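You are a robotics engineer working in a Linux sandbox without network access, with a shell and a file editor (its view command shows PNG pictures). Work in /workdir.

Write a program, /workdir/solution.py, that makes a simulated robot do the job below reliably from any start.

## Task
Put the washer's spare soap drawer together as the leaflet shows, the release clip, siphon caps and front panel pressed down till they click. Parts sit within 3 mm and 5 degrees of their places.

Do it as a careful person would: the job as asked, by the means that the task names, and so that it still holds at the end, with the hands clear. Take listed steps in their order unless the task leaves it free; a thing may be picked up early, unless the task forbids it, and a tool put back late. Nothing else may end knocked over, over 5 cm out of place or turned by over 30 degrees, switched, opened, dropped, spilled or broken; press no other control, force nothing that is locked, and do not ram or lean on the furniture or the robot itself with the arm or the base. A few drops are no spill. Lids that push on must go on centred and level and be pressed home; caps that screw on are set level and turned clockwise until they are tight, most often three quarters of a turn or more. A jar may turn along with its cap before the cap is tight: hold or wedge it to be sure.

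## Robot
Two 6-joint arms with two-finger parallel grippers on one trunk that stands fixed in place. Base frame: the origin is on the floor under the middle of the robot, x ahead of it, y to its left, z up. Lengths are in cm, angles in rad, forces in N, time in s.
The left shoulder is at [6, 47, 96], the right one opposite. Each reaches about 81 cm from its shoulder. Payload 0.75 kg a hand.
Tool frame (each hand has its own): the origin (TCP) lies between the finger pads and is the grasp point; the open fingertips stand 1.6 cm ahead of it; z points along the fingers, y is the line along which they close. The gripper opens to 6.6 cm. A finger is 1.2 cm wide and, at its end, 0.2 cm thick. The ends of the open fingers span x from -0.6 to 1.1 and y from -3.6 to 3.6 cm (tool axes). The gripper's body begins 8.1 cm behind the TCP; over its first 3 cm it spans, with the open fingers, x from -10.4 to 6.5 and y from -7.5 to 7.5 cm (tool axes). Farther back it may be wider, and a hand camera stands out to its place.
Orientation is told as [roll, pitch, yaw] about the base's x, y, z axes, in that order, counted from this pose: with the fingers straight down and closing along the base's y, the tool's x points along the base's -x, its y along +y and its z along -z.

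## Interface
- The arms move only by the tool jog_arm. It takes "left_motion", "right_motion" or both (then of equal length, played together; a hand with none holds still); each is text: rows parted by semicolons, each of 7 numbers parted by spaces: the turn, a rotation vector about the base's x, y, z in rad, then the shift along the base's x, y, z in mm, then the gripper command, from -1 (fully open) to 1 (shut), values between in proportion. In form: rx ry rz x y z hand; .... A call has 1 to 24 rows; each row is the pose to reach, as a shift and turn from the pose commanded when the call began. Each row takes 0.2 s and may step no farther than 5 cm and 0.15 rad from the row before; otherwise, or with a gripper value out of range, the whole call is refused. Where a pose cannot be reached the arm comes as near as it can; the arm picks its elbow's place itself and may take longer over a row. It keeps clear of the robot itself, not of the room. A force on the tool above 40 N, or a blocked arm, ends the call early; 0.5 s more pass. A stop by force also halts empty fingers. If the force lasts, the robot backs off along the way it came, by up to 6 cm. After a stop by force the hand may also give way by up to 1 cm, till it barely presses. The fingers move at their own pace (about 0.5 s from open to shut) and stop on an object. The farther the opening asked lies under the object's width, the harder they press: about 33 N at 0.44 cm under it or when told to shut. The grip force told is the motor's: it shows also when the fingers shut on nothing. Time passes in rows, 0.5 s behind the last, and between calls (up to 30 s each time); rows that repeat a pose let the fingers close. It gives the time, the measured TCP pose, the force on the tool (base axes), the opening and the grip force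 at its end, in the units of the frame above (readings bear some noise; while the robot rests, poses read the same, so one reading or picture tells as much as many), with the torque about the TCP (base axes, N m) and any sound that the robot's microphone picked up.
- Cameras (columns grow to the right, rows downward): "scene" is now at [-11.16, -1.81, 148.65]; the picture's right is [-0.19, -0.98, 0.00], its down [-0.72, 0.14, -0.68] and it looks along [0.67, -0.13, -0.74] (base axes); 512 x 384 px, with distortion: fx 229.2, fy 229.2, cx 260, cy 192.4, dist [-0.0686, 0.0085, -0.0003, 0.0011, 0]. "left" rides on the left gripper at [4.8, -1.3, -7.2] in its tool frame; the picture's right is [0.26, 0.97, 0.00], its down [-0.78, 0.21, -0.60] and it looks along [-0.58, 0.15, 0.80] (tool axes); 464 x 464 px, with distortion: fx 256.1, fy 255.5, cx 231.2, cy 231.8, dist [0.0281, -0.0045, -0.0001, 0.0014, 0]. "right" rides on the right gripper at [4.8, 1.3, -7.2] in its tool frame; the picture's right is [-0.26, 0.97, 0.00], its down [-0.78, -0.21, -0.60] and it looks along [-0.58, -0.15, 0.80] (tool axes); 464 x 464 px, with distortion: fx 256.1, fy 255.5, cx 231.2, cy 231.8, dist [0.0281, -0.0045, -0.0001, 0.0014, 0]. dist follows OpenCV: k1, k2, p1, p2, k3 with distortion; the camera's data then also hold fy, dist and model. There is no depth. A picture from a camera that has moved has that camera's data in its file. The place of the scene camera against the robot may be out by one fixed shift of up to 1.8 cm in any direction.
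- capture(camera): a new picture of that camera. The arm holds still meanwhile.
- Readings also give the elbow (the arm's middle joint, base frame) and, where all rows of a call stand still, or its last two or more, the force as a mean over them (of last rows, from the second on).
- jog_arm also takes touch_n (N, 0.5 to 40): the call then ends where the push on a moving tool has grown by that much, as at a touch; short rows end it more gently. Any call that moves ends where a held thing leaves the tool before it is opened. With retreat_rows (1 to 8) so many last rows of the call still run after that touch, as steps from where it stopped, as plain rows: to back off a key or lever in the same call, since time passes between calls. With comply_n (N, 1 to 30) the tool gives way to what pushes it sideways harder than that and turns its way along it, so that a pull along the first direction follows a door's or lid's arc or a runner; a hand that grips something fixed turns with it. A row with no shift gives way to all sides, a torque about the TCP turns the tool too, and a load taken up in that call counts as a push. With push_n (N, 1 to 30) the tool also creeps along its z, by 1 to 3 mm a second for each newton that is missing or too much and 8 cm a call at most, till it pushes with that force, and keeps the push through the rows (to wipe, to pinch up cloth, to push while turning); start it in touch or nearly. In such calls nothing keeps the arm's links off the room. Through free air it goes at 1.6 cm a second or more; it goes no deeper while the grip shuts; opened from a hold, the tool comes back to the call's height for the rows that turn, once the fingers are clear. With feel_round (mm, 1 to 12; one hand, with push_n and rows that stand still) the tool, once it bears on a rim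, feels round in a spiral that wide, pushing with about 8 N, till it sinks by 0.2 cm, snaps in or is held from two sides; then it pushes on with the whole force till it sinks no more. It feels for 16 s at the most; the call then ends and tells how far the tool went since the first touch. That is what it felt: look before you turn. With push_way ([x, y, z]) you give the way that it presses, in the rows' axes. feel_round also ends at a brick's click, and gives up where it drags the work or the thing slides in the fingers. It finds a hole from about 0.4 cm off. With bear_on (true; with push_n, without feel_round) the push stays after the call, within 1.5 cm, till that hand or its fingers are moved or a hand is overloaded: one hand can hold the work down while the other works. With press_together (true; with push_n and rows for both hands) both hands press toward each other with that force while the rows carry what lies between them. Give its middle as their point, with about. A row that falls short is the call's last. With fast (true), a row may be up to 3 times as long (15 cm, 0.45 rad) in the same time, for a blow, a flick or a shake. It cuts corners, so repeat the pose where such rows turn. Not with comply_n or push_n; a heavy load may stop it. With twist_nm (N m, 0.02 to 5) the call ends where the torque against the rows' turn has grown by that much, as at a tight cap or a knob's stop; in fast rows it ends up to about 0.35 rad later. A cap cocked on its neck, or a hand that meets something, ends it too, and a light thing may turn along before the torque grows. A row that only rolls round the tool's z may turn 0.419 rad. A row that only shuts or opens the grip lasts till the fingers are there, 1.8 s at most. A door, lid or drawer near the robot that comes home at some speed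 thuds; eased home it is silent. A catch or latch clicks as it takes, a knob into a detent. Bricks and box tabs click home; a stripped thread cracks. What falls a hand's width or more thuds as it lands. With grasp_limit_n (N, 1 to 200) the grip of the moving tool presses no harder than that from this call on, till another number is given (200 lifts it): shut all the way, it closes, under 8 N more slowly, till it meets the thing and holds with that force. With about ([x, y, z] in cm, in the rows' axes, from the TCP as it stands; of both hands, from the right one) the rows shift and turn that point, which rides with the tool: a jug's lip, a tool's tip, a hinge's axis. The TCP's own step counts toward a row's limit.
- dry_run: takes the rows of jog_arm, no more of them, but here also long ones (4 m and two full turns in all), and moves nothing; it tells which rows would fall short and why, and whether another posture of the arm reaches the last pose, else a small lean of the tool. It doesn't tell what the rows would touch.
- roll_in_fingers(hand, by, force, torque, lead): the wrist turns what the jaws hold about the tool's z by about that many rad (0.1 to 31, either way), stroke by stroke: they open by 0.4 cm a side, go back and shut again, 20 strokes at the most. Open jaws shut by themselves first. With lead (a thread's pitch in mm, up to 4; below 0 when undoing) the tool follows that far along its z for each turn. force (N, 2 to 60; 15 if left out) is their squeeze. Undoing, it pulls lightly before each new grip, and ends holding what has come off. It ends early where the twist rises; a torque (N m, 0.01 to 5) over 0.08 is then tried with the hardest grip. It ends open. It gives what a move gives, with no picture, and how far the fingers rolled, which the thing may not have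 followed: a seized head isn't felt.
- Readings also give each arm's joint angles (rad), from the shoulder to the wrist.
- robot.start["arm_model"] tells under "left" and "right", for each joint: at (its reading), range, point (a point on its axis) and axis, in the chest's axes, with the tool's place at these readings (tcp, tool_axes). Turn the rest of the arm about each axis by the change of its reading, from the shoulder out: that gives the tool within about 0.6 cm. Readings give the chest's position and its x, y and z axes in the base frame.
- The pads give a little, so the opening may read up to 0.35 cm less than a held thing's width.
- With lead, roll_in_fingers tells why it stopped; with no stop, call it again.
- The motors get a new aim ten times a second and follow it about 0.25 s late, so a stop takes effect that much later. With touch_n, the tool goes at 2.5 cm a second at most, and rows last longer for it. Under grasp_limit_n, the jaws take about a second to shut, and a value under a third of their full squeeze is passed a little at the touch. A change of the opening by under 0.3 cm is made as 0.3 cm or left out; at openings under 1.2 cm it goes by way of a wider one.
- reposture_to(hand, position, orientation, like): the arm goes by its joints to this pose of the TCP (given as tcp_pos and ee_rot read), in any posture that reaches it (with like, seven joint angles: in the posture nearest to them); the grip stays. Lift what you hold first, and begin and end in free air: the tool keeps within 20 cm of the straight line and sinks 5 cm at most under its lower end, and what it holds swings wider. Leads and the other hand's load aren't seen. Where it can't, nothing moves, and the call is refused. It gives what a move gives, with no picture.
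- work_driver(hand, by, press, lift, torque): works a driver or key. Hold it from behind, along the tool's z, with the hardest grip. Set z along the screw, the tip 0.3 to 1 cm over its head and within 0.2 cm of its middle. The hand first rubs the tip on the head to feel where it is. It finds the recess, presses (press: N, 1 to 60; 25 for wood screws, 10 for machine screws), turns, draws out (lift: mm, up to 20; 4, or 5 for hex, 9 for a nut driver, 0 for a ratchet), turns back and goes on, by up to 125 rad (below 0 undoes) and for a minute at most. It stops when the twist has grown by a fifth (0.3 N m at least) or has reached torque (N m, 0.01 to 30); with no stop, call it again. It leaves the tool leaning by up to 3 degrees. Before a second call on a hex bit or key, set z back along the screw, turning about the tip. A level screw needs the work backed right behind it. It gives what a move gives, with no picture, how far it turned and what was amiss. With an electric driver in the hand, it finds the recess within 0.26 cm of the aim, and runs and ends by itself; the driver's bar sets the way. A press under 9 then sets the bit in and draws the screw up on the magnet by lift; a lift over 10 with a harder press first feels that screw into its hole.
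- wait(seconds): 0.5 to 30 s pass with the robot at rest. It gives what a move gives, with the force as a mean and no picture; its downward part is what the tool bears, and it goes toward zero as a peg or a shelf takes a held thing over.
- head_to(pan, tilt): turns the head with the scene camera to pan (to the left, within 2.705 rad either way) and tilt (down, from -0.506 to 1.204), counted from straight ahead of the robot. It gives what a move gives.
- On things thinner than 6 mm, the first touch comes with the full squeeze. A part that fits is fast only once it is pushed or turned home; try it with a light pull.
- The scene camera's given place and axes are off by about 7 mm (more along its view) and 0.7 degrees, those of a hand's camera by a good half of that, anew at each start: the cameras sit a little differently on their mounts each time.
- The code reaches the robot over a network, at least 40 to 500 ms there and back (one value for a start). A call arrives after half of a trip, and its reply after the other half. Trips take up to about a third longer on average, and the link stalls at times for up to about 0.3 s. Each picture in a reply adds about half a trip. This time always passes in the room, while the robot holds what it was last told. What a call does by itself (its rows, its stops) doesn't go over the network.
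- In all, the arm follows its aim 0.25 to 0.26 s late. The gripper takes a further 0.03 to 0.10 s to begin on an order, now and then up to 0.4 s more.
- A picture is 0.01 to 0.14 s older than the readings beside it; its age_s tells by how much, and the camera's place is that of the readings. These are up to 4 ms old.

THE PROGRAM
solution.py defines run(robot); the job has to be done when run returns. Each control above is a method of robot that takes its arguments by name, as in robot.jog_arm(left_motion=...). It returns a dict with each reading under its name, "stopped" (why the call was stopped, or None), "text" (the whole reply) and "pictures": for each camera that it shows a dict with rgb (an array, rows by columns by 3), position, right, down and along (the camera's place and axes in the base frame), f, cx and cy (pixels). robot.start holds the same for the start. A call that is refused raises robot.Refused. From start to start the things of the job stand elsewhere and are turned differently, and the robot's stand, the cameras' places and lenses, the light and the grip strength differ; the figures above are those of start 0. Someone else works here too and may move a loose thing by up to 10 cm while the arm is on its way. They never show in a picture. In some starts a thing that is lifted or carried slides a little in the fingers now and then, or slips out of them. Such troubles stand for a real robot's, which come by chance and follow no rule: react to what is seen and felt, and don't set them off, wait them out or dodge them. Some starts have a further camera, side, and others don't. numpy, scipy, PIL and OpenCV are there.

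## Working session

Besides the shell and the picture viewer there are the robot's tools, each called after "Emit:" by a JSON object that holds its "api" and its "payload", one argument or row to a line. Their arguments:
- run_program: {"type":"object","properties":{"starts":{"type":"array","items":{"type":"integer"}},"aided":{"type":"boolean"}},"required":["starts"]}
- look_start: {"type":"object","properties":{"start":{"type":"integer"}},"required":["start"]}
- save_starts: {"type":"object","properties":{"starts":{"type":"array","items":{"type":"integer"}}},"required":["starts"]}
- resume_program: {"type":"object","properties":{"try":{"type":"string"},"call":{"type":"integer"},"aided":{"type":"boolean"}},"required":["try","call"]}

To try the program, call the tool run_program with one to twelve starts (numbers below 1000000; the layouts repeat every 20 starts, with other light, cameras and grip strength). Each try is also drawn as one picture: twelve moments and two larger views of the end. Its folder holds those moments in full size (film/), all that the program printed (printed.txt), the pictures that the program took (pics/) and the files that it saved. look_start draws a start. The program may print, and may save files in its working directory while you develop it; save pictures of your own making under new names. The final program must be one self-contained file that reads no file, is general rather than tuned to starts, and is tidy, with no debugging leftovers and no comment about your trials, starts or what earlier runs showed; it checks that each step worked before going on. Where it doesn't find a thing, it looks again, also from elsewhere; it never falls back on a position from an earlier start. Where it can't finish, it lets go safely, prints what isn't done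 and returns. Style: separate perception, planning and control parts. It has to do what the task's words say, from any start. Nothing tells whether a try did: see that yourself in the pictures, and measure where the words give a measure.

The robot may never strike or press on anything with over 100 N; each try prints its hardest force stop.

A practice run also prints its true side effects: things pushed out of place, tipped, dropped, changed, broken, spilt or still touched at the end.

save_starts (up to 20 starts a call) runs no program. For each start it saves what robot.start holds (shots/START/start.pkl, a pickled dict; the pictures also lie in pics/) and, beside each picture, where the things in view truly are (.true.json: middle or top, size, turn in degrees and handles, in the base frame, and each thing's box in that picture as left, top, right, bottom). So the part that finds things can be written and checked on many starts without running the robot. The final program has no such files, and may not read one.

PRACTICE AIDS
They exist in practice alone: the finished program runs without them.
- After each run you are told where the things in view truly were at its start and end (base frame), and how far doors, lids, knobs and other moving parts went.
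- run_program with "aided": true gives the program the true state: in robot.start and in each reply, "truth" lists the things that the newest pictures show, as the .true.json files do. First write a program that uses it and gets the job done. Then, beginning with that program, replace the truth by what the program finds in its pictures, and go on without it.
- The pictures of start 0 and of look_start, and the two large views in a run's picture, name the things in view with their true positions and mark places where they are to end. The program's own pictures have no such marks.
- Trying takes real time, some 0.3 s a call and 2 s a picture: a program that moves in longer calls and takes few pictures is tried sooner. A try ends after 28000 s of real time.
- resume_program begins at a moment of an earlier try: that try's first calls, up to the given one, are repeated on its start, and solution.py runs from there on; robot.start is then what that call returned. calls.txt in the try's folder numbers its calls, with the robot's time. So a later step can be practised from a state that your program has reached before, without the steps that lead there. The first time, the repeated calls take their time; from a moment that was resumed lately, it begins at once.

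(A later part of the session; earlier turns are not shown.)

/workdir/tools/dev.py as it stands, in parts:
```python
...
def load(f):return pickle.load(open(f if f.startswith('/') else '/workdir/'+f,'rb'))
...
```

```bash
cd /workdir && cat tools/base.py tools/dev.py tools/fitparts.py tools/models.py tools/par.json tools/m.py tools/dump.py tools/crop.py
```

```text
import numpy as np, pickle, time, cv2
from scipy.spatial.transform import Rotation as Rot
R0=np.diag([-1.,1,-1])
def rpy2R(r): return Rot.from_euler('xyz',r).as_matrix()@R0
def R2rpy(R): return Rot.from_matrix(R@R0).as_euler('xyz')
class Bot:
    def __init__(s,robot):
        s.r=robot; s.last=robot.start; s.grip={'left':-1.,'right':-1.}; s.log=[]
    def pose(s,h): return np.array(s.last[h+'_tcp_pos']),rpy2R(s.last[h+'_ee_rot'])
    def call(s,name,**k):
        o=getattr(s.r,name)(**k)
        if 'left_tcp_pos' in o: s.last=o
        return o
    def rel(s,h,d,rv=(0,0,0),step=4.0,astep=0.13,hold=0,**k):
        d=np.array(d,float);rv=np.array(rv,float)
        n=int(max(1,np.ceil(np.linalg.norm(d)/step),np.ceil(np.linalg.norm(rv)/astep)))
        m=int(np.ceil(n/(24-hold)))
        n=int(np.ceil(n/m))
        for j in range(m):
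            rows=[' '.join('%.4f'%v for v in [*(rv/m*min(i,n)/n),*(d*10/m*min(i,n)/n),s.grip[h]]) for i in range(1,n+1+hold)]
            o=s.call('jog_arm',**{h+'_motion':'; '.join(rows)},**k)
            if o['stopped']: print('STOP',o['stopped']);break
        return o
    def goto(s,h,p,R,**k):
        p0,Rc=s.pose(h)
        return s.rel(h,np.array(p)-p0,Rot.from_matrix(R@Rc.T).as_rotvec(),**k)
    def snap(s,cam,tag):
        o=s.r.capture(camera=cam)
        rec={'tag':tag,'cam':cam,'pic':o['pictures'][cam],'read':{k:v for k,v in s.last.items() if k not in('pictures','truth')},'truth':o.get('truth')}
        s.log.append(rec); return rec
    def save(s,name='log.pkl'): pickle.dump(s.log,open(name,'wb'))
class Kin:
    def __init__(s,m,chest=(0,0,96.)):
        s.at=np.array(m['at']);s.pt=np.array(m['point'])+chest;s.ax=np.array(m['axis']);s.rng=np.array(m['range'])
        s.tcp=np.array(m['tcp'])+chest; s.R=Rot.from_matrix(np.array(m['tool_axes']).T).as_matrix(); s.idx=[0,1,3,4,5,6]
    def fk(s,q):
        R=np.eye(3);t=np.zeros(3);J=[]
        for i in s.idx:
            a=R@s.ax[i];a/=np.linalg.norm(a);p=R@s.pt[i]+t;J.append((a,p))
            Q=Rot.from_rotvec(a*(q[i]-s.at[i])).as_matrix()
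            R=Q@R;t=Q@(t-p)+p
        P=R@s.tcp+t
        return P,R@s.R,np.array([np.r_[np.cross(a,P-p),a] for a,p in J]).T
    def ik(s,p,R,q0):
        q=np.array(q0,float)
        for it in range(60):
            P,Rc,J=s.fk(q);e=np.r_[p-P,20*Rot.from_matrix(R@Rc.T).as_rotvec()];J[3:]*=20
            if np.linalg.norm(e)<1e-3:break
            d=np.linalg.solve(J.T@J+1.0*np.eye(6),J.T@e);d*=min(1,0.4/np.abs(d).max())
            q[s.idx]+=d;q=np.clip(q,s.rng[:,0],s.rng[:,1])
        return q,np.linalg.norm(e)
def mount(rd,h):
    p=rd['pictures'][h];P=np.array(rd[h+'_tcp_pos']);R=rpy2R(rd[h+'_ee_rot'])
    C=np.array([p['right'],p['down'],p['along']]).T
    return R.T@(p['position']-P),R.T@C
CAMP={'left':np.array([4.8,-1.3,-7.2]),'right':np.array([4.8,1.3,-7.2])}
def toolR(az,tilt,roll):
    "fingers lean by tilt toward azimuth az; roll about the tool's own axis (0: camera on the side away from az)"
    return Rot.from_euler('z',az).as_matrix()@Rot.from_euler('y',-tilt).as_matrix()@Rot.from_euler('z',roll).as_matrix()@R0
SH={'left':np.array([6,47,96.]),'right':np.array([6,-47,96.])}
CAMR={'left':np.array([[0.2563,0.9666,0],[-0.7752,0.2056,-0.5973],[-0.5774,0.1531,0.8020]]).T,'right':np.array([[-0.2563,0.9666,0],[-0.7752,-0.2056,-0.5973],[-0.5774,-0.1531,0.8020]]).T}
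def aik(h,p,R):
    w=np.array(p)-19.97*R[:,2]-SH[h];r=np.hypot(w[0],w[1]);a=np.arctan2(w[1],w[0]);D=np.hypot(r,w[2])
    L1=np.hypot(30,5.95);o=np.arctan2(5.95,30)
    c=(D*D-L1*L1-900)/(2*L1*30)
    if abs(c)>1:return None
    e=np.arccos(c);q3=e+o;q2=np.arctan2(r,w[2])-np.arctan2(30*np.sin(e),L1+30*np.cos(e))-o
    M=(Rot.from_euler('z',a)*Rot.from_euler('y',q2+q3)).as_matrix().T@R
    q5=np.arccos(M[2,2]);q4=np.arctan2(M[1,2],M[0,2]);q6=np.arctan2(M[2,1],-M[2,0])
    sg=-1 if h=='left' else 1
    return np.array([sg*a,q2,0,q3,sg*q4,q5,sg*q6])
def feasible(h,p,R,m=0.35):
    q=aik(h,p,R)
    return q is not None and q[3]>0.2+m and q[1]<1.15 and 0.25<q[5]<2.1 and abs(q[6])<2.9 and abs(q[4])<2.5
def view_pose(h,T,d,az,el,roll):
    "camera looks at T from distance d, along azimuth az, el below the horizon"
    z=np.array([np.cos(az)*np.cos(el),np.sin(az)*np.cos(el),-np.sin(el)])
    x=np.array([-np.sin(az),np.cos(az),0]);y=np.cross(z,x)
    C=np.array([x,y,z]).T@Rot.from_euler('z',roll).as_matrix()
    R=C@CAMR[h].T;p=np.array(T)-d*z-R@CAMP[h]
    return p,R
def hand_pts(p,R):
    L=[[x,y,1.6] for x in(-.6,1.1) for y in(-3.6,3.6)]+[[x,y,z] for x in(-10.4,6.5) for y in(-7.5,7.5) for z in(-8.1,-11)]
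    return p+np.array(L)@R.T
HOME={'left':[30,35,100],'right':[30,-35,100]}
def move(b,h,p,R,lift=0):
    p0,Rc=b.pose(h);q0=np.array(b.last[h+'_joint angles']);q1=aik(h,p,R);k=b.kin[h]
    n=int(max(2,np.ceil(np.abs(q1-q0).sum()/0.12),np.ceil(np.linalg.norm(p0-p)/3)))+int(lift)
    P=[k.fk(q0+(q1-q0)*i/n)[:2] for i in range(n+1)]
    P=[(a+np.array([0,0,lift*abs(np.sin(np.pi*i/n))]),c) for i,(a,c) in enumerate(P)]
    for j in range(0,n,24):
        a0,c0=P[j]
        rows=[' '.join('%.4f'%v for v in [*Rot.from_matrix(c@c0.T).as_rotvec(),*((a-a0)*10),b.grip[h]]) for a,c in P[j+1:j+25]]
        try:o=b.call('jog_arm',**{h+'_motion':'; '.join(rows)})
        except b.r.Refused as e:print(e);return
        if o['stopped']:print('STOP',o['stopped']);return
import sys,glob,pickle,json,os
sys.path.insert(0,'/workdir/tools')
exec(''.join(open(f).read() for f in sorted(glob.glob('/workdir/src/*.py'))))
np.set_printoptions(precision=2,suppress=True,linewidth=200)
def load(f):return pickle.load(open(f if f.startswith('/') else '/workdir/'+f,'rb'))
def overlay(view,items,z=2,crop=None,title='',gain=True):
    im=view.rgb[:,:,::-1].copy();im[view.blocked]*=0.7
    if gain:im=np.clip((im/np.percentile(im,99))**0.8*230,0,255)
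    im=cv2.resize(im.astype(np.uint8),None,fx=z,fy=z,interpolation=cv2.INTER_CUBIC);allp=[]
    for k,(sh,T) in enumerate(items):
        px=seen_edges(view,sh,T,[o for j,o in enumerate(items) if j!=k])[1];allp.append(px)
        for u,v in px:cv2.circle(im,(int(((u+.5)*z-.5)*16),int(((v+.5)*z-.5)*16)),12,[(0,0,255),(0,255,255),(255,0,255),(255,255,0)][k%4],-1,cv2.LINE_AA,4)
    if crop:
        c=np.array(crop[1:]) if len(crop)>1 else (allp[0].min(0)+allp[0].max(0))/2 if len(allp[0]) else np.array([232,232])
        im=cv2.getRectSubPix(im,(int(crop[0]*z),)*2,tuple(np.round(c*z)-.5))
    cv2.putText(im,title,(5,16),0,.5,(0,255,255),1);return im
from plot import plot,grid
def gauss_newton(f,x,n,groups,size=6,iters=8,scale=.6,nprior=0):
    "x: n shared params, then blocks; groups: block index of each residual (-1 none)"
    x=np.array(x,float)
    for it in range(iters):
        r=f(x);J=np.zeros((len(r),len(x)));m=np.flatnonzero(groups>=0)
        for j in range(n):
            y=x.copy();y[j]+=1e-5;J[:,j]=(f(y)-r)/1e-5
        for j in range(size):
            y=x.copy();y[n+j::size]+=1e-6;J[m,n+groups[m]*size+j]=((f(y)-r)/1e-6)[m]
        w=1/(1+(r/scale)**2);w[:nprior]=1;H=J.T*w@J+1e-6*np.eye(len(x));x-=np.linalg.solve(H,J.T@(w*r))
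    return x,f(x),np.sqrt(np.diag(np.linalg.inv(H)))*.5
exec(open('/workdir/tools/dev.py').read())
from base import CAMR,CAMP,rpy2R
ns={};exec(open('/workdir/tools/models.py').read(),ns);spec=ns['spec'];PAR=ns['PAR']
if os.path.exists('/workdir/tools/par.json'):
    for k,v in json.load(open('/workdir/tools/par.json')).items():PAR[k].update({a:b for a,b in v.items() if a in PAR[k]})
M0={h:frame(CAMP[h],Rotation.from_matrix(CAMR[h]).as_matrix()) for h in CAMP}
def mounts(n):
    f=f'/tmp/mount{n}.pkl'
    if not os.path.exists(f):
        st=load(f'shots/{n}/start.pkl');pickle.dump({h:find_mount([st['pictures'][h]],6.6,M0[h]).pose for h in M0},open(f,'wb'))
    return load(f)
def mkview(r,n=0):
    v=View(r['pic']);h=r['cam'];m=mounts(n)[h];v.blocked=finger_mask(v,m,r['read'][h+'_width']);v.tool=frame(r['read'][h+'_tcp_pos'],rpy2R(r['read'][h+'_ee_rot']));v.pose=v.tool@m;v.hand=h;v.read=r['read'];return v
def truth(n,name,k=0):
    t=[t for f in sorted(glob.glob(f'/workdir/shots/{n}/pics/*.true.json')) for t in json.load(open(f))['things'] if name in t['name']][k]
    return turn(Z*np.radians(t['yaw']),[*t['centre'][:2],74])
def adjust(name,items,free,reach=2,rounds=3,sig=.3):
    "items: [view,pose] lists; fits the free params"
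    p=PAR[name];p0=dict(p)
    for it in range(rounds):
        sh=Shape(**spec(name,p));D={}
        for k in free:   # point motion per parameter: nearest point of the nudged shape
            D[k]=Shape(**spec(name,{**p,k:p[k]+.004}))
        rows=[];res=[];grp=[];W=[]
        from scipy.spatial import cKDTree
        for g,item in enumerate(items):
            v,T=item[:2];P,px,nm,sg,rt=seen_edges(v,sh,T);o,w=v.edge_peaks(px,nm,sg,reach);j=np.argmax(w*np.exp(-.5*(o/(.6*reach))**2),1);o=o[np.arange(len(j)),j];w=w[np.arange(len(j)),j]
            Pl=carry(inverse(T),P);rl=rt@T[:3,:3];eye=(inverse(T)@v.pose)[:3,3];J=np.zeros((len(P),len(free)+6*len(items)))
            p1,t1,_=sh.edges(eye);tl=t1[cKDTree(p1).query(Pl)[1]]
            for c,k in enumerate(free):
                p2,t2,_=D[k].edges(eye);d,i=cKDTree(np.c_[p2,np.abs(t2)*.5]).query(np.c_[Pl,np.abs(tl)*.5]);mv=p2[i]-Pl;mv-=tl*(mv*tl).sum(1)[:,None];mv[np.linalg.norm(mv,axis=1)>.009]=0;J[:,c]=(mv*rl).sum(1)/.004
            J[:,len(free)+6*g:][:,:6]=np.c_[np.cross(Pl,rl),rl];rows.append(J);res.append(o);W.append(w)
        J,r,W=map(np.concatenate,(rows,res,W));pr=np.r_[[1/sig**2]*len(free),([1/.05**2]*3+[1/2.**2]*3)*len(items)];x=np.zeros(J.shape[1]);off=np.zeros(len(x));off[:len(free)]=[p[k]-p0[k] for k in free]
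        for _ in range(6):
            w=W/(1+((r-J@x)/.5)**2);H=J.T*w@J+np.diag(pr);x=np.linalg.solve(H,J.T@(w*r)-pr*off)
        for c,k in enumerate(free):p[k]+=x[c]
        for g,item in enumerate(items):d=x[len(free)+6*g:][:6];item[1]=item[1]@turn(d[:3],d[3:])
    sd=np.sqrt(np.diag(np.linalg.inv(H)))
    print(name,'median',round(np.median(np.abs(r-J@x)[W>.3]),3),' '.join(f'{k}={p[k]:.3f}({sd[c]*100:.0f})' for c,k in enumerate(free)))
def savepar():json.dump(PAR,open('/workdir/tools/par.json','w'))
PAR=dict(
body=dict(X=8.5,yf=-9.55,yfi=-9.25,H=4.8,h=3.6,yr=10.35,w1=-8.2,w2a=-1.1,w2b=-.8,w3a=3.55,w3b=3.85,w4=8.2,fl=.3,cb0=-.15,cb1=.15,cg0=-2.6,cg1=-2.3,hc=3.6,
  px=1.35,py=6.65,pw=1.1,pl=1.3,ph=2.4,sw=.3,sl=.75,sh=3.1,r0=3.6,r1=3.9,r2=5.7,r3=6.0,rw=.4,rh=3.6,lip=1.2,lipy=10.05,tx=5.5,tw=.55,ty=-10.35,tyi=-10.1,tz=4.2,tz0=0.0,nw=.2,nz=4.2,bx=1.35,by=-2.35,gx=6.05,gy=-4.75,dr=.45,
  la=-8.85,lb=-8.45,lc=-1.0,ld=-.6,le=-3.4,lf=-3.0,lh=.6,mx=-4.65,my0=-5.6,my1=-4.0,m1=.15,m2=.45),
gate=dict(X=3.45,xi=3.15,Y=.8,t=.15,h=4.0,kx=1.5,ky=.7,H=5.6,k0=4.0),
soft=dict(X=2.15,Y=4.5,H=3.8,xi=1.85,yi=4.2,ty=2.3,tr=.4,th=3.0,bore=.22),
bleach=dict(X=2.15,Y=3.3,H=3.8,xi=1.85,yi=3.0,ty=1.1,tr=.4,th=3.0,bore=.22),
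cap=dict(r=.9,H=4.8,cr=1.1,c0=2.1,c1=2.3,bore=.45),
clip=dict(X=1.2,Y=1.6,H=2.2),
panel=dict(X=9.5,y0=-.8,y1=.4,H=7.2,tx=5.5,ci=.3,co=.9,cy=1.2,cyi=.9,cw=.6,cz=4.6,cz0=0.,hx=5.,hz0=3.,hz1=4.))
def spec(n,p):
    globals().update(p)
    if n=='body':
        B=[(-X,X,yf,yfi,0,H),(-X,X,yfi,yr,0,fl),(-X,w1,yfi,yr,0,h),(w2a,w2b,yfi,yr,0,h),(w3a,w3b,yfi,yr,0,h),(w4,X,yfi,yr,0,h),(w2b,w3a,cb0,cb1,0,hc),(w3b,w4,cg0,cg1,0,hc),
         (px-pw,px+pw,py-pl,py+pl,0,ph),(px-sw,px+sw,py-sl,py+sl,ph,sh),(w1,w2a,lipy,yr,0,lip)]
        B+=[(a,b,c,d,0,rh) for a,b in((w1,w1+rw),(w2a-rw,w2a)) for c,d in((r0,r1),(r2,r3))]
        B+=[b for s in(-1,1) for b in((s*tx-tw,s*tx+tw,ty,tyi,tz0,tz-.5),(s*tx-nw,s*tx+nw,tyi,yf,tz0,nz))]
        B+=[(w2b,w3a,la,lb,0,lh),(w3b,w4,la,lb,0,lh),(w2b,w3a,lc,ld,0,lh),(w3b,w4,le,lf,0,lh)]
        return dict(boxes=B,rings=[(bx,by,dr,fl),(gx,gy,dr,fl)],lines=[((mx+s*m,my0,fl),(mx+s*m,my1,fl)) for s in(-1,1) for m in(m1,m2)]+[((s*tx-tw*.5,y,tz),(s*tx+tw*.5,y,tz)) for s in(-1,1) for y in (ty,)],pale_tops=True)
    if n=='gate':return dict(boxes=[(-xi,xi,-t,t,0,h),(-X,-xi,-Y,Y,0,h),(xi,X,-Y,Y,0,h),(-kx,kx,-ky,ky,k0,H)])
    if n in('soft','bleach'):return dict(boxes=[(-X,X,-Y,Y,0,.3),(-X,-xi,-Y,Y,0,H),(xi,X,-Y,Y,0,H),(-xi,xi,-Y,-yi,0,H),(-xi,xi,yi,Y,0,H)],rods=[(0,ty,tr,.1,th)],rings=[(0,ty,bore,th)])
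    if n=='cap':return dict(rods=[(0,0,r,0,H),(0,0,cr,c0,c1)],rings=[(0,0,bore,0)])
    if n=='clip':return dict(boxes=[(-X,X,-Y,Y,0,H)])
    if n=='panel':return dict(boxes=[(-X,X,y0,y1,0,H)]+[b for s in(-1,1) for e in(-1,1) for b in((s*tx+e*ci,s*tx+e*co,cyi,cy,cz0,cz),(s*tx+e*cw,s*tx+e*co,y1,cyi,cz0,cz))])
{"body": {"X": 8.5, "yf": -9.585737283938588, "yfi": -9.29880840044725, "H": 4.710439567279912, "h": 3.4744807212406363, "yr": 10.349102276730274, "w1": -8.19127907128604, "w2a": -1.1997441969834932, "w2b": -0.896956907187801, "w3a": 3.505150022989697, "w3b": 3.795249845232384, "w4": 8.196146667044633, "fl": 0.33191289216160846, "cb0": -0.18202035382881315, "cb1": 0.10331313983078737, "cg0": -2.584588532731018, "cg1": -2.2881507921423143, "hc": 3.5166690589988714, "px": 1.2898796202291707, "py": 6.375851551527335, "pw": 1.1867583643325588, "pl": 1.5894861831185423, "ph": 2.4979255328346417, "sw": 0.4137796737410913, "sl": 0.9174702881425132, "sh": 3.2454797677486518, "r0": 2.5288775131038386, "r1": 2.5294667670245685, "r2": 4.537166457854841, "r3": 4.550167275202451, "rw": 0.41122271494339563, "rh": 3.4285412946313856, "lip": 1.1440780779803266, "lipy": 10.0646285821563, "tx": 5.496664476090108, "tw": 0.6055862667325821, "ty": -10.294871658584249, "tyi": -9.977349382368535, "tz": 4.11738700080465, "tz0": 0.0, "nw": 0.1796650253100582, "nz": 4.2, "bx": 1.2934911906631563, "by": -2.3961327992153563, "gx": 5.992195135599299, "gy": -4.797443407321474, "dr": 0.4817145126245293, "la": -8.408253432077125, "lb": -8.00687896408776, "lc": -1.2061535777359436, "ld": -0.7871111779610016, "le": -3.601096962310372, "lf": -3.1717238172444646, "lh": 0.9126607271092985, "mx": -4.730074863300084, "my0": -5.599999999914731, "my1": -3.9999999999147313, "m1": 0.16968706981426845, "m2": 0.51646070492052},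 "gate": {"X": 3.45, "xi": 3.124041697486042, "Y": 0.7817991677809919, "t": 0.1528158066382727, "h": 4.107460543272816, "kx": 1.5733463062745865, "ky": 0.6866496580762312, "H": 5.441051322007249, "k0": 4.219960631333944}, "soft": {"X": 2.1618030915755817, "Y": 4.5, "H": 3.8809888349224626, "xi": 1.8336748377429217, "yi": 4.1849331705833706, "ty": 2.341780332770272, "tr": 0.42326837150112184, "th": 3.2864919161912534, "bore": 0.19075927883911134}, "bleach": {"X": 2.1411120088285935, "Y": 3.3, "H": 3.3960335468108047, "xi": 1.8298375020577087, "yi": 2.984134476507174, "ty": 1.1590983214572794, "tr": 0.42167698669672177, "th": 2.7537895944213515, "bore": 0.21345561109882458}, "cap": {"r": 0.9160050441332921, "H": 4.8, "cr": 1.1505374215015507, "c0": 2.036089417538168, "c1": 2.1992250523437216, "bore": 0.5792302995107881}, "clip": {"X": 1.1550881521427256, "Y": 1.6, "H": 2.20650059863145}, "panel": {"X": 9.5, "y0": -0.6973343784914623, "y1": 0.3297143994416478, "H": 7.28047609778318, "tx": 5.5406975246507555, "ci": 0.22662799530815786, "co": 0.9722531053900453, "cy": 1.1253372646515076, "cyi": 0.9385718511230526, "cw": 0.6895782276436714, "cz": 4.562144487747981, "cz0": 0.1542619175040339, "hx": 5.0, "hz0": 3.0, "hz1": 4.0}}import sys,cv2,numpy as np
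def montage(files,out,cols,scale=1.0):
    ims=[cv2.imread(f) for f in files]
    ims=[cv2.resize(i,None,fx=scale,fy=scale,interpolation=cv2.INTER_CUBIC if scale>1 else cv2.INTER_AREA) for i in ims]
    h=max(i.shape[0] for i in ims);w=max(i.shape[1] for i in ims)
    rows=(len(ims)+cols-1)//cols
    M=np.zeros((rows*h,cols*w,3),np.uint8)
    for k,i in enumerate(ims):
        M[k//cols*h:k//cols*h+i.shape[0],k%cols*w:k%cols*w+i.shape[1]]=i
    cv2.imwrite(out,M)
if __name__=='__main__':
    montage(sys.argv[4:],sys.argv[1],int(sys.argv[2]),float(sys.argv[3]))
import sys,pickle,cv2,numpy as np
# dump.py log out cols scale idx...
L=pickle.load(open(sys.argv[1],'rb'));out=sys.argv[2];cols=int(sys.argv[3]);sc=float(sys.argv[4]);ims=[]
for i in map(int,sys.argv[5:]):
    im=L[i]['pic']['rgb'][:,:,::-1].astype(np.float32)
    im=np.clip((im/np.percentile(im,99))**0.8*240,0,255).astype(np.uint8)
    im=cv2.resize(im,None,fx=sc,fy=sc,interpolation=cv2.INTER_CUBIC)
    cv2.putText(im,f"{i} {L[i]['tag']}",(5,18),0,0.6,(0,255,255),1);ims.append(im)
while len(ims)%cols:ims.append(ims[0]*0)
cv2.imwrite(out,np.vstack([np.hstack(ims[i:i+cols]) for i in range(0,len(ims),cols)]))
import sys,pickle,cv2,numpy as np
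# crop.py log out cols size zoom idx[:cx:cy]...
L=pickle.load(open(sys.argv[1],'rb'));out=sys.argv[2];cols=int(sys.argv[3]);S=int(sys.argv[4]);sc=float(sys.argv[5]);ims=[]
for a in sys.argv[6:]:
    a=list(map(int,a.split(':')))+[232,232];i,cx,cy=a[:3]
    im=L[i]['pic']['rgb'][:,:,::-1].astype(np.float32)
    im=cv2.getRectSubPix(im,(S,S),(cx-.5,cy-.5))
    im=np.clip((im/np.percentile(im,99))**0.8*240,0,255).astype(np.uint8)
    im=cv2.resize(im,None,fx=sc,fy=sc,interpolation=cv2.INTER_CUBIC)
    cv2.putText(im,f"{i} {L[i]['tag']}",(5,18),0,0.6,(0,255,255),1);ims.append(im)
while len(ims)%cols:ims.append(ims[0]*0)
cv2.imwrite(out,np.vstack([np.hstack(ims[i:i+cols]) for i in range(0,len(ims),cols)]))
```

View /workdir/start0/pics/000_scene.png

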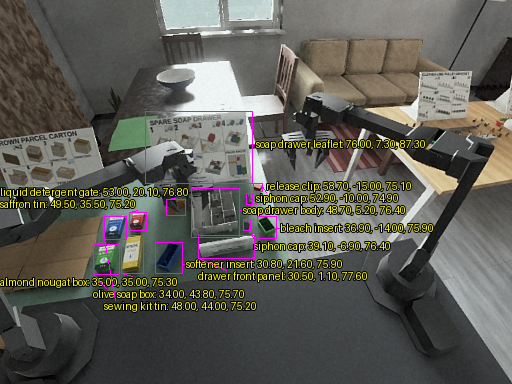

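```bash
cd /workdir && ls shots/0/pics && cat shots/0/pics/000_scene.true.json | head -c 5000; ls v | tail -50; ls runs/*
```

```text
000_left.json
000_left.png
000_left.true.json
000_right.json
000_right.png
000_right.true.json
000_scene.json
000_scene.png
000_scene.true.json
{"time_s": 0.0, "things": [{"name": "soap drawer body", "centre": [48.7, 5.2, 76.4], "size": [17.0, 20.7, 4.8], "yaw": -88.0, "tilt": 0, "foot_top_z": [74.0, 78.8], "box": [191, 188, 239, 237]}, {"name": "softener insert", "centre": [30.8, 21.6, 75.9], "size": [4.3, 9.0, 3.8], "yaw": 63.0, "tilt": 0, "foot_top_z": [74.0, 77.8], "box": [155, 242, 182, 273]}, {"name": "bleach insert", "centre": [36.9, -14.0, 75.9], "size": [4.3, 6.6, 3.8], "yaw": 108.0, "tilt": 0, "foot_top_z": [74.0, 77.8], "box": [257, 216, 276, 238]}, {"name": "liquid detergent gate", "centre": [53.0, 20.1, 76.8], "size": [6.9, 1.6, 5.6], "yaw": 124.0, "tilt": 0, "foot_top_z": [74.0, 79.6], "box": [166, 199, 185, 215]}, {"name": "siphon cap", "centre": [39.1, -6.9, 76.4], "size": [1.8, 1.8, 4.8], "yaw": -20.0, "tilt": 0, "foot_top_z": [74.0, 78.8], "box": [243, 219, 250, 230]}, {"name": "siphon cap", "centre": [52.9, -10.0, 74.9], "size": [1.8, 1.8, 4.8], "yaw": 0.0, "tilt": 90, "foot_top_z": [74.0, 75.8], "box": [246, 193, 252, 204]}, {"name": "release clip", "centre": [58.7, -15.0, 75.1], "size": [2.4, 3.2, 2.2], "yaw": -35.0, "tilt": 0, "foot_top_z": [74.0, 76.2], "box": [253, 183, 262, 191]}, {"name": "drawer front panel", "centre": [30.5, 1.1, 77.6], "size": [19.0, 2.4, 7.2], "yaw": -89.0, "tilt": 0, "foot_top_z": [74.0, 81.2], "box": [198, 235, 254, 258]}, {"name": "almond nougat box", "centre": [35.0, 35.0, 75.3], "size": [5.0, 12.5, 2.6], "yaw": -88.0, "tilt": 0, "foot_top_z": [74.0, 76.6], "box": [121, 235, 143, 273]}, {"name":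 "saffron tin", "centre": [49.5, 35.5, 75.2], "size": [4.6, 6.6, 2.4], "yaw": -95.0, "tilt": 0, "foot_top_z": [74.0, 76.4], "box": [129, 212, 146, 230]}, {"name": "olive soap box", "centre": [34.0, 43.8, 75.7], "size": [5.4, 8.5, 3.4], "yaw": -88.0, "tilt": 0, "foot_top_z": [74.0, 77.4], "box": [93, 244, 119, 274]}, {"name": "sewing kit tin", "centre": [48.0, 44.0, 75.2], "size": [5.6, 9.2, 2.4], "yaw": -92.0, "tilt": 0, "foot_top_z": [74.0, 76.4], "box": [104, 216, 126, 239]}, {"name": "soap drawer leaflet", "centre": [76.0, 7.3, 87.3], "size": [42.0, 19.3, 26.5], "yaw": -92.0, "tilt": 0, "foot_top_z": [74.0, 100.5], "box": [145, 111, 252, 183]}]}a.png
b.png
l0.png
l1.png
l2.png
l3.png
l4.png
l5.png
l6.png
runs/002_start1:
pics

runs/003_start0:
calls.txt
film
film.png
log.pkl
pics
printed.txt
solution.py

runs/004_start0:
calls.txt
film
film.png
log.pkl
pics
printed.txt
solution.py

runs/005_start0:
calls.txt
film
film.png
log.pkl
pics
printed.txt
solution.py

runs/006_start0:
calls.txt
film
film.png
log.pkl
pics
printed.txt
solution.py

runs/007_start0:
calls.txt
film
film.png
pics
printed.txt
ramp.pkl
solution.py

runs/007_start2:
calls.txt
film
film.png
pics
printed.txt
ramp.pkl
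solution.py
```

```bash
cd /workdir && python3 -c "
import pickle
for f in ['003','004','005','006']:
    L=pickle.load(open(f'runs/{f}_start0/log.pkl','rb'));print(f,[(i,r['tag']) for i,r in enumerate(L)][:30])
" && python3 tools/dump.py runs/004_start0/log.pkl v/a.png 3 1.3 0 2 4 5 7 10 && python3 tools/dump.py runs/003_start0/log.pkl v/b.png 3 1.2 0 1 2 3 4 5
```

```text
003 [(0, 'leaf'), (1, 'leaf'), (2, 'leaf'), (3, 'leaf'), (4, 'leaf'), (5, 'leaf'), (6, 'leaf')]
004 [(0, 'body'), (1, 'body'), (2, 'body'), (3, 'body'), (4, 'body'), (5, 'panel'), (6, 'panel'), (7, 'panel'), (8, 'panel'), (9, 'body'), (10, 'body'), (11, 'body')]
005 [(0, 'bodyF'), (1, 'bodyF'), (2, 'bodyF'), (3, 'bodyB'), (4, 'bodyB'), (5, 'bodyB'), (6, 'gate'), (7, 'gate'), (8, 'gate'), (9, 'gate'), (10, 'soft'), (11, 'soft'), (12, 'soft'), (13, 'soft'), (14, 'bodyB'), (15, 'bodyB'), (16, 'bleach'), (17, 'bleach'), (18, 'bleach'), (19, 'cap'), (20, 'cap'), (21, 'cap'), (22, 'cap'), (23, 'cap'), (24, 'clip'), (25, 'clip'), (26, 'clip')]
006 [(0, 'f6.60'), (1, 'f6.60'), (2, 'f4.99'), (3, 'f4.99'), (4, 'f3.30'), (5, 'f3.30'), (6, 'f1.61'), (7, 'f1.69'), (8, 'f0.00'), (9, 'f0.00'), (10, 'side'), (11, 'side'), (12, 'side'), (13, 'side'), (14, 's0'), (15, 'step'), (16, 'step'), (17, 'step'), (18, 'step'), (19, 'step'), (20, 'step'), (21, 'step'), (22, 'step'), (23, 'step'), (24, 'step'), (25, 'step'), (26, 'step'), (27, 'step'), (28, 'step'), (29, 'step')]
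```

View /workdir/v/a.png

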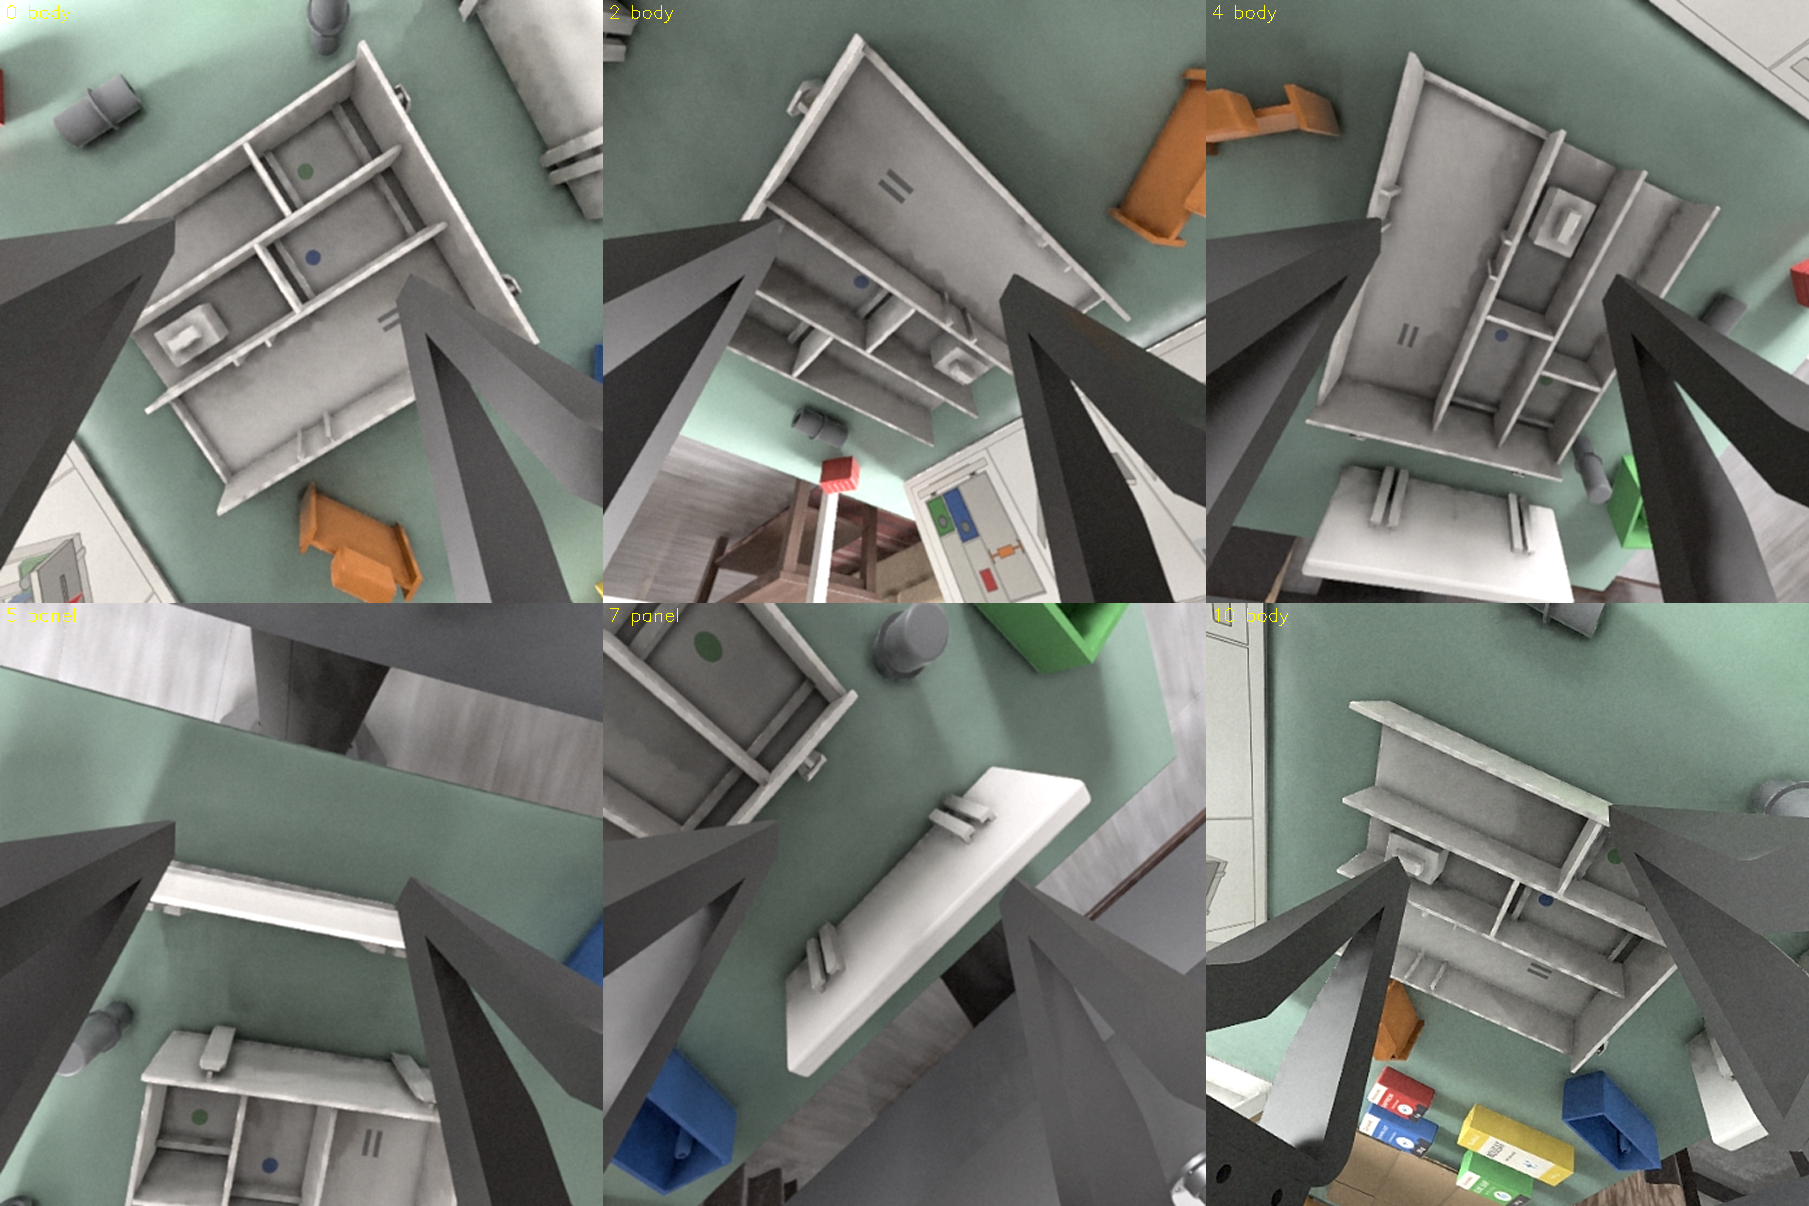

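View /workdir/v/b.png

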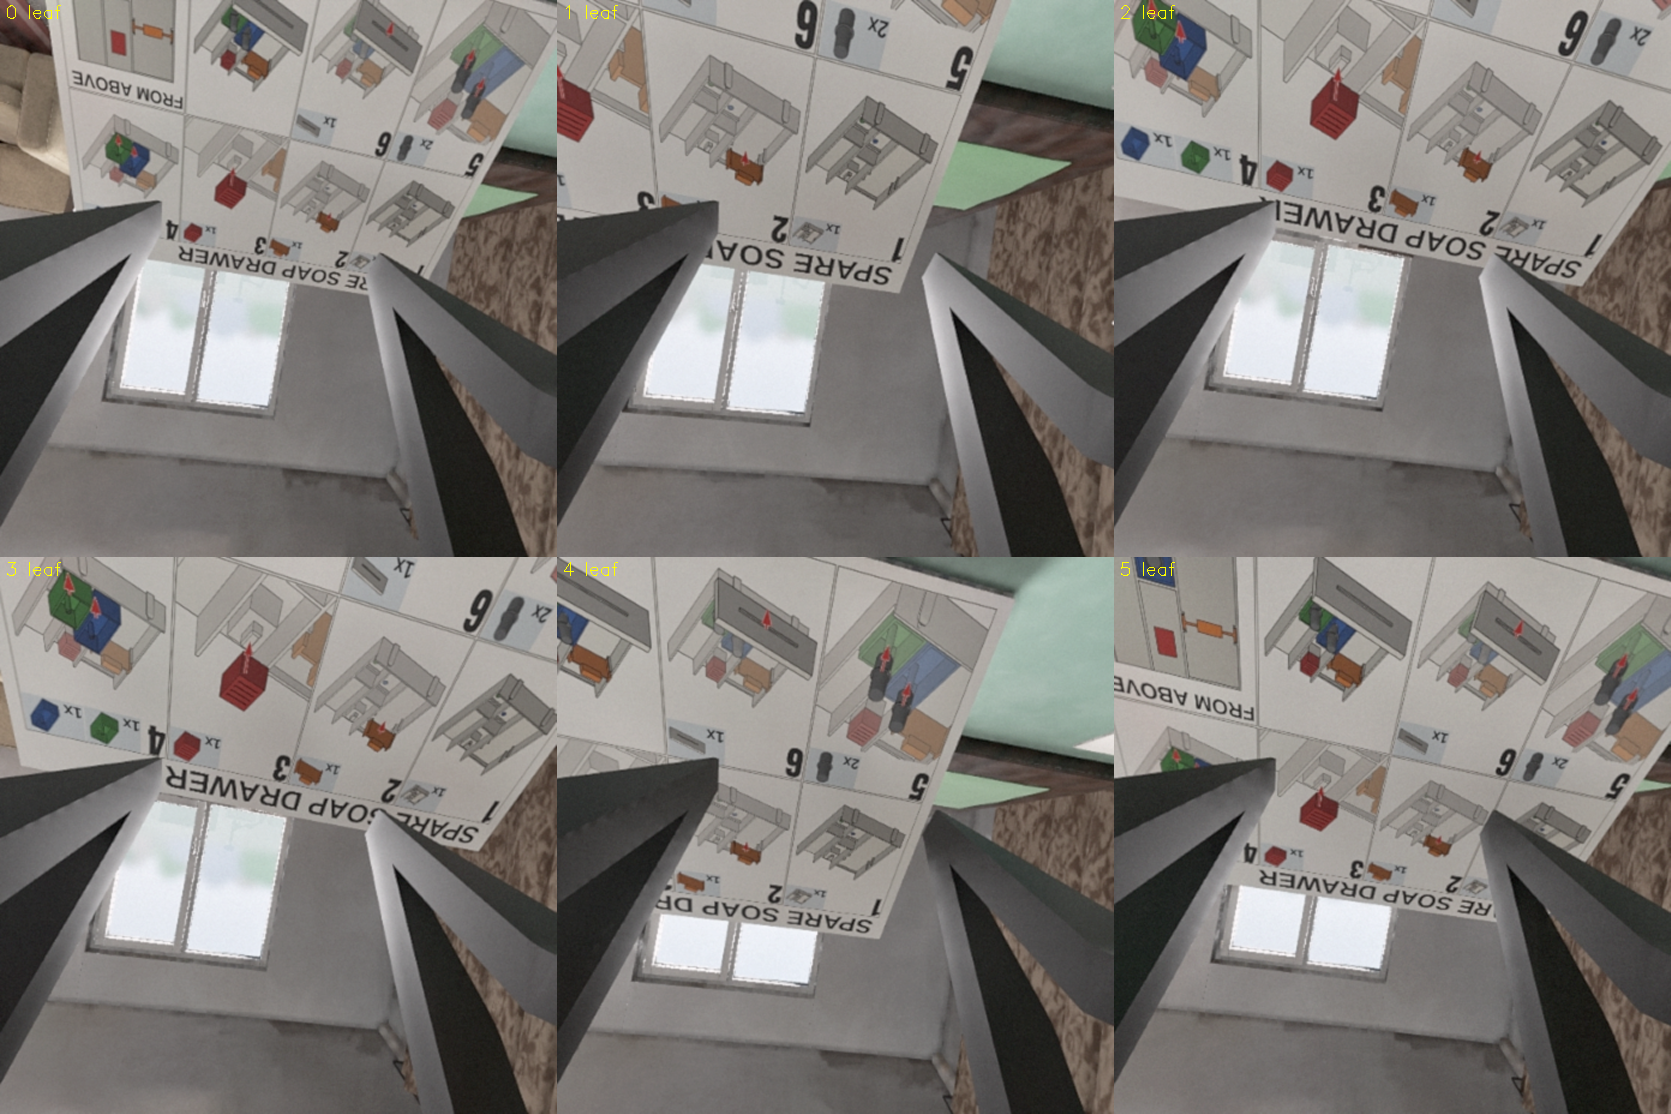

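```bash
cd /workdir && cat > /tmp/lay.py <<'E'
import json,glob,pickle,numpy as np
for n in range(20):
    D={}
    for f in sorted(glob.glob(f'shots/{n}/pics/*.true.json')):
        for t in json.load(open(f))['things']:
            D[(t['name'],tuple(t['centre']))]=t
    s=''
    for k in ['body','gate','clip','softener','bleach','cap','panel','leaflet']:
        for t in D.values():
            if k in t['name']: s+=f"{k[:2]}({t['centre'][0]:.0f},{t['centre'][1]:.0f},{t['yaw']:.0f}{'L' if t['tilt'] else ''}) "
    print(n,s)
st=pickle.load(open('shots/0/start.pkl','rb'))
m=st['arm_model']['left'];print({k:v for k,v in m.items()})
print([k for k in st.keys()])
E
python3 /tmp/lay.py
```

```text
0 bo(49,5,-88) ga(53,20,124) cl(59,-15,-35) so(31,22,63) bl(37,-14,108) ca(39,-7,-20) ca(53,-10,0L) pa(30,1,-89) le(76,7,-92) 
1 bo(56,12,3) ga(40,9,106) cl(50,-3,90) so(40,22,-43) bl(34,-12,-84) ca(43,-12,-105L) ca(54,-14,-100L) pa(31,3,89L) le(76,6,-90) 
2 bo(49,6,-81) ga(35,-10,49) cl(55,-12,-143) so(32,23,158) bl(27,-1,44) ca(46,-10,-147L) ca(59,-7,32) pa(34,7,-90) le(74,6,-84) 
3 bo(49,7,-87) ga(59,27,79) cl(62,-16,-43) so(42,26,54) bl(31,18,-136) ca(53,-5,18) ca(46,-17,-20) pa(32,2,-113) le(78,6,-90) 
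4 bo(49,-1,79) ga(33,13,172) cl(59,-23,-100) so(48,14,-83) bl(32,-20,-57) ca(55,-18,-5) ca(46,-22,-127L) pa(31,-1,-76) 
5 bo(52,7,-89) ga(57,24,113) cl(51,-8,-102) so(36,20,92) bl(34,-13,4) ca(34,-5,-28) ca(56,-14,-3) pa(38,2,-90) 
6 bo(49,12,-68) ga(31,21,119) cl(52,-8,174) so(27,-3,-158) bl(34,-14,112) ca(40,-5,36L) ca(59,-13,21) pa(33,5,-90) 
7 bo(50,3,-92) ga(51,22,-20) cl(62,-12,110) so(32,18,-115) bl(31,-14,168) ca(43,-9,26) ca(49,-15,29L) pa(34,2,-75) 
8 bo(57,2,-99) ga(32,14,88) cl(60,-15,142) so(54,21,-75) bl(45,-19,-166) ca(55,-14,0) ca(58,-20,-33) pa(39,-0,89L) 
9 bo(51,7,-163) ga(41,25,89) cl(61,-9,-127) so(28,11,-167) bl(30,-9,12) ca(44,-10,9) ca(46,-14,32) pa(35,10,-87) le(76,10,-90) 
10 bo(54,-1,-88) ga(44,22,-136) cl(59,-15,-105) so(44,14,-91) bl(34,-18,-42) ca(40,-6,20) ca(54,-21,6) pa(36,5,-89) 
11 bo(54,1,-173) ga(49,18,-50) cl(60,-19,124) so(34,20,138) bl(32,-21,-105) ca(55,-19,5) ca(47,-18,-7) pa(35,3,-63) le(76,0,-89) 
12 bo(51,12,-89) ga(50,28,-107) cl(60,-6,-155) so(33,29,-12) bl(33,-7,110) ca(44,-6,47L) ca(50,-7,10) pa(34,8,-79) 
13 bo(50,3,-92) ga(45,21,-15) cl(57,-12,127) so(25,10,173) bl(36,-13,-97) ca(44,-13,-14) ca(51,-12,-11) pa(32,4,-83) le(75,11,-90) 
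14 bo(48,-0,-104) ga(61,17,-126) cl(56,-17,167) so(31,19,-96) bl(35,-18,-43) ca(44,-18,22) ca(52,-21,11) pa(30,-3,-72) le(76,0,-93) 
15 bo(50,18,-90) ga(44,36,-116) cl(60,4,152) so(27,21,18) bl(40,-5,82) ca(48,4,-31) ca(53,2,-68L) pa(34,12,87L) le(76,20,-92) 
16 bo(48,7,-99) ga(30,27,48) cl(52,-8,-126) so(40,26,17) bl(33,-13,120) ca(47,-9,16) ca(60,-15,-8) pa(29,7,-92) le(74,10,-96) 
17 bo(53,-5,-93) ga(54,12,20) cl(55,-21,105) so(35,15,-52) bl(39,-21,-84) ca(50,-18,-3) ca(48,-25,-22) pa(32,-7,81L) 
18 bo(57,0,-100) ga(58,22,111) cl(61,-18,-96) so(46,21,-94) bl(39,-10,-116) ca(46,-12,12) ca(47,-17,26) pa(35,6,72L) 
19 bo(50,7,0) ga(48,24,170) cl(58,-14,-120) so(33,19,139) bl(35,-14,170) ca(43,-7,-15) ca(46,-13,75L) pa(30,1,105L) le(75,14,-85) 
{'at': [0.92555, 0.3831, 0.0, 1.32645, -0.00087, 1.4481, 0.91996], 'range': [[-3.05433, 3.05433], [-1.81514, 1.22173], [0.0, 0.0], [0.03491, 3.10669], [-3.05433, 3.05433], [-1.8326, 2.19911], [-3.05433, 3.05433]], 'point': [[6.0, 47.0, -4.81], [6.0, 47.0, 0.0], [6.0, 47.0, 0.0], [16.06, 33.63, 25.6], [27.98, 17.8, 22.83], [33.93, 9.89, 21.45], [33.84, 10.03, 10.98]], 'axis': [[0.0, 0.0, -1.0], [0.799, 0.6013, 0.0], [0.0, 0.0, 0.0], [0.799, 0.6013, 0.0], [-0.5955, 0.7913, 0.1383], [0.7991, 0.6012, 0.0008], [0.009, -0.0133, 0.9999]], 'slides': [False, False, False, False, False, False, False], 'tcp': [33.76, 10.15, 1.48], 'tool_axes': [[-1.0, 0.0049, 0.0082], [0.005, 0.9999, 0.0133], [-0.0082, 0.0133, -0.9999]]}
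['stopped', 'text', 'time_s', 'left_tcp_pos', 'left_ee_rot', 'left_ft_force', 'left_ft_torque', 'left_width', 'left_grasp_force', 'left_joint angles', 'left_elbow', 'right_tcp_pos', 'right_ee_rot', 'right_ft_force', 'right_ft_torque', 'right_width', 'right_grasp_force', 'right_joint angles', 'right_elbow', 'chest position', 'chest axes', 'head pan, tilt', 'pictures', 'arm_model']
```

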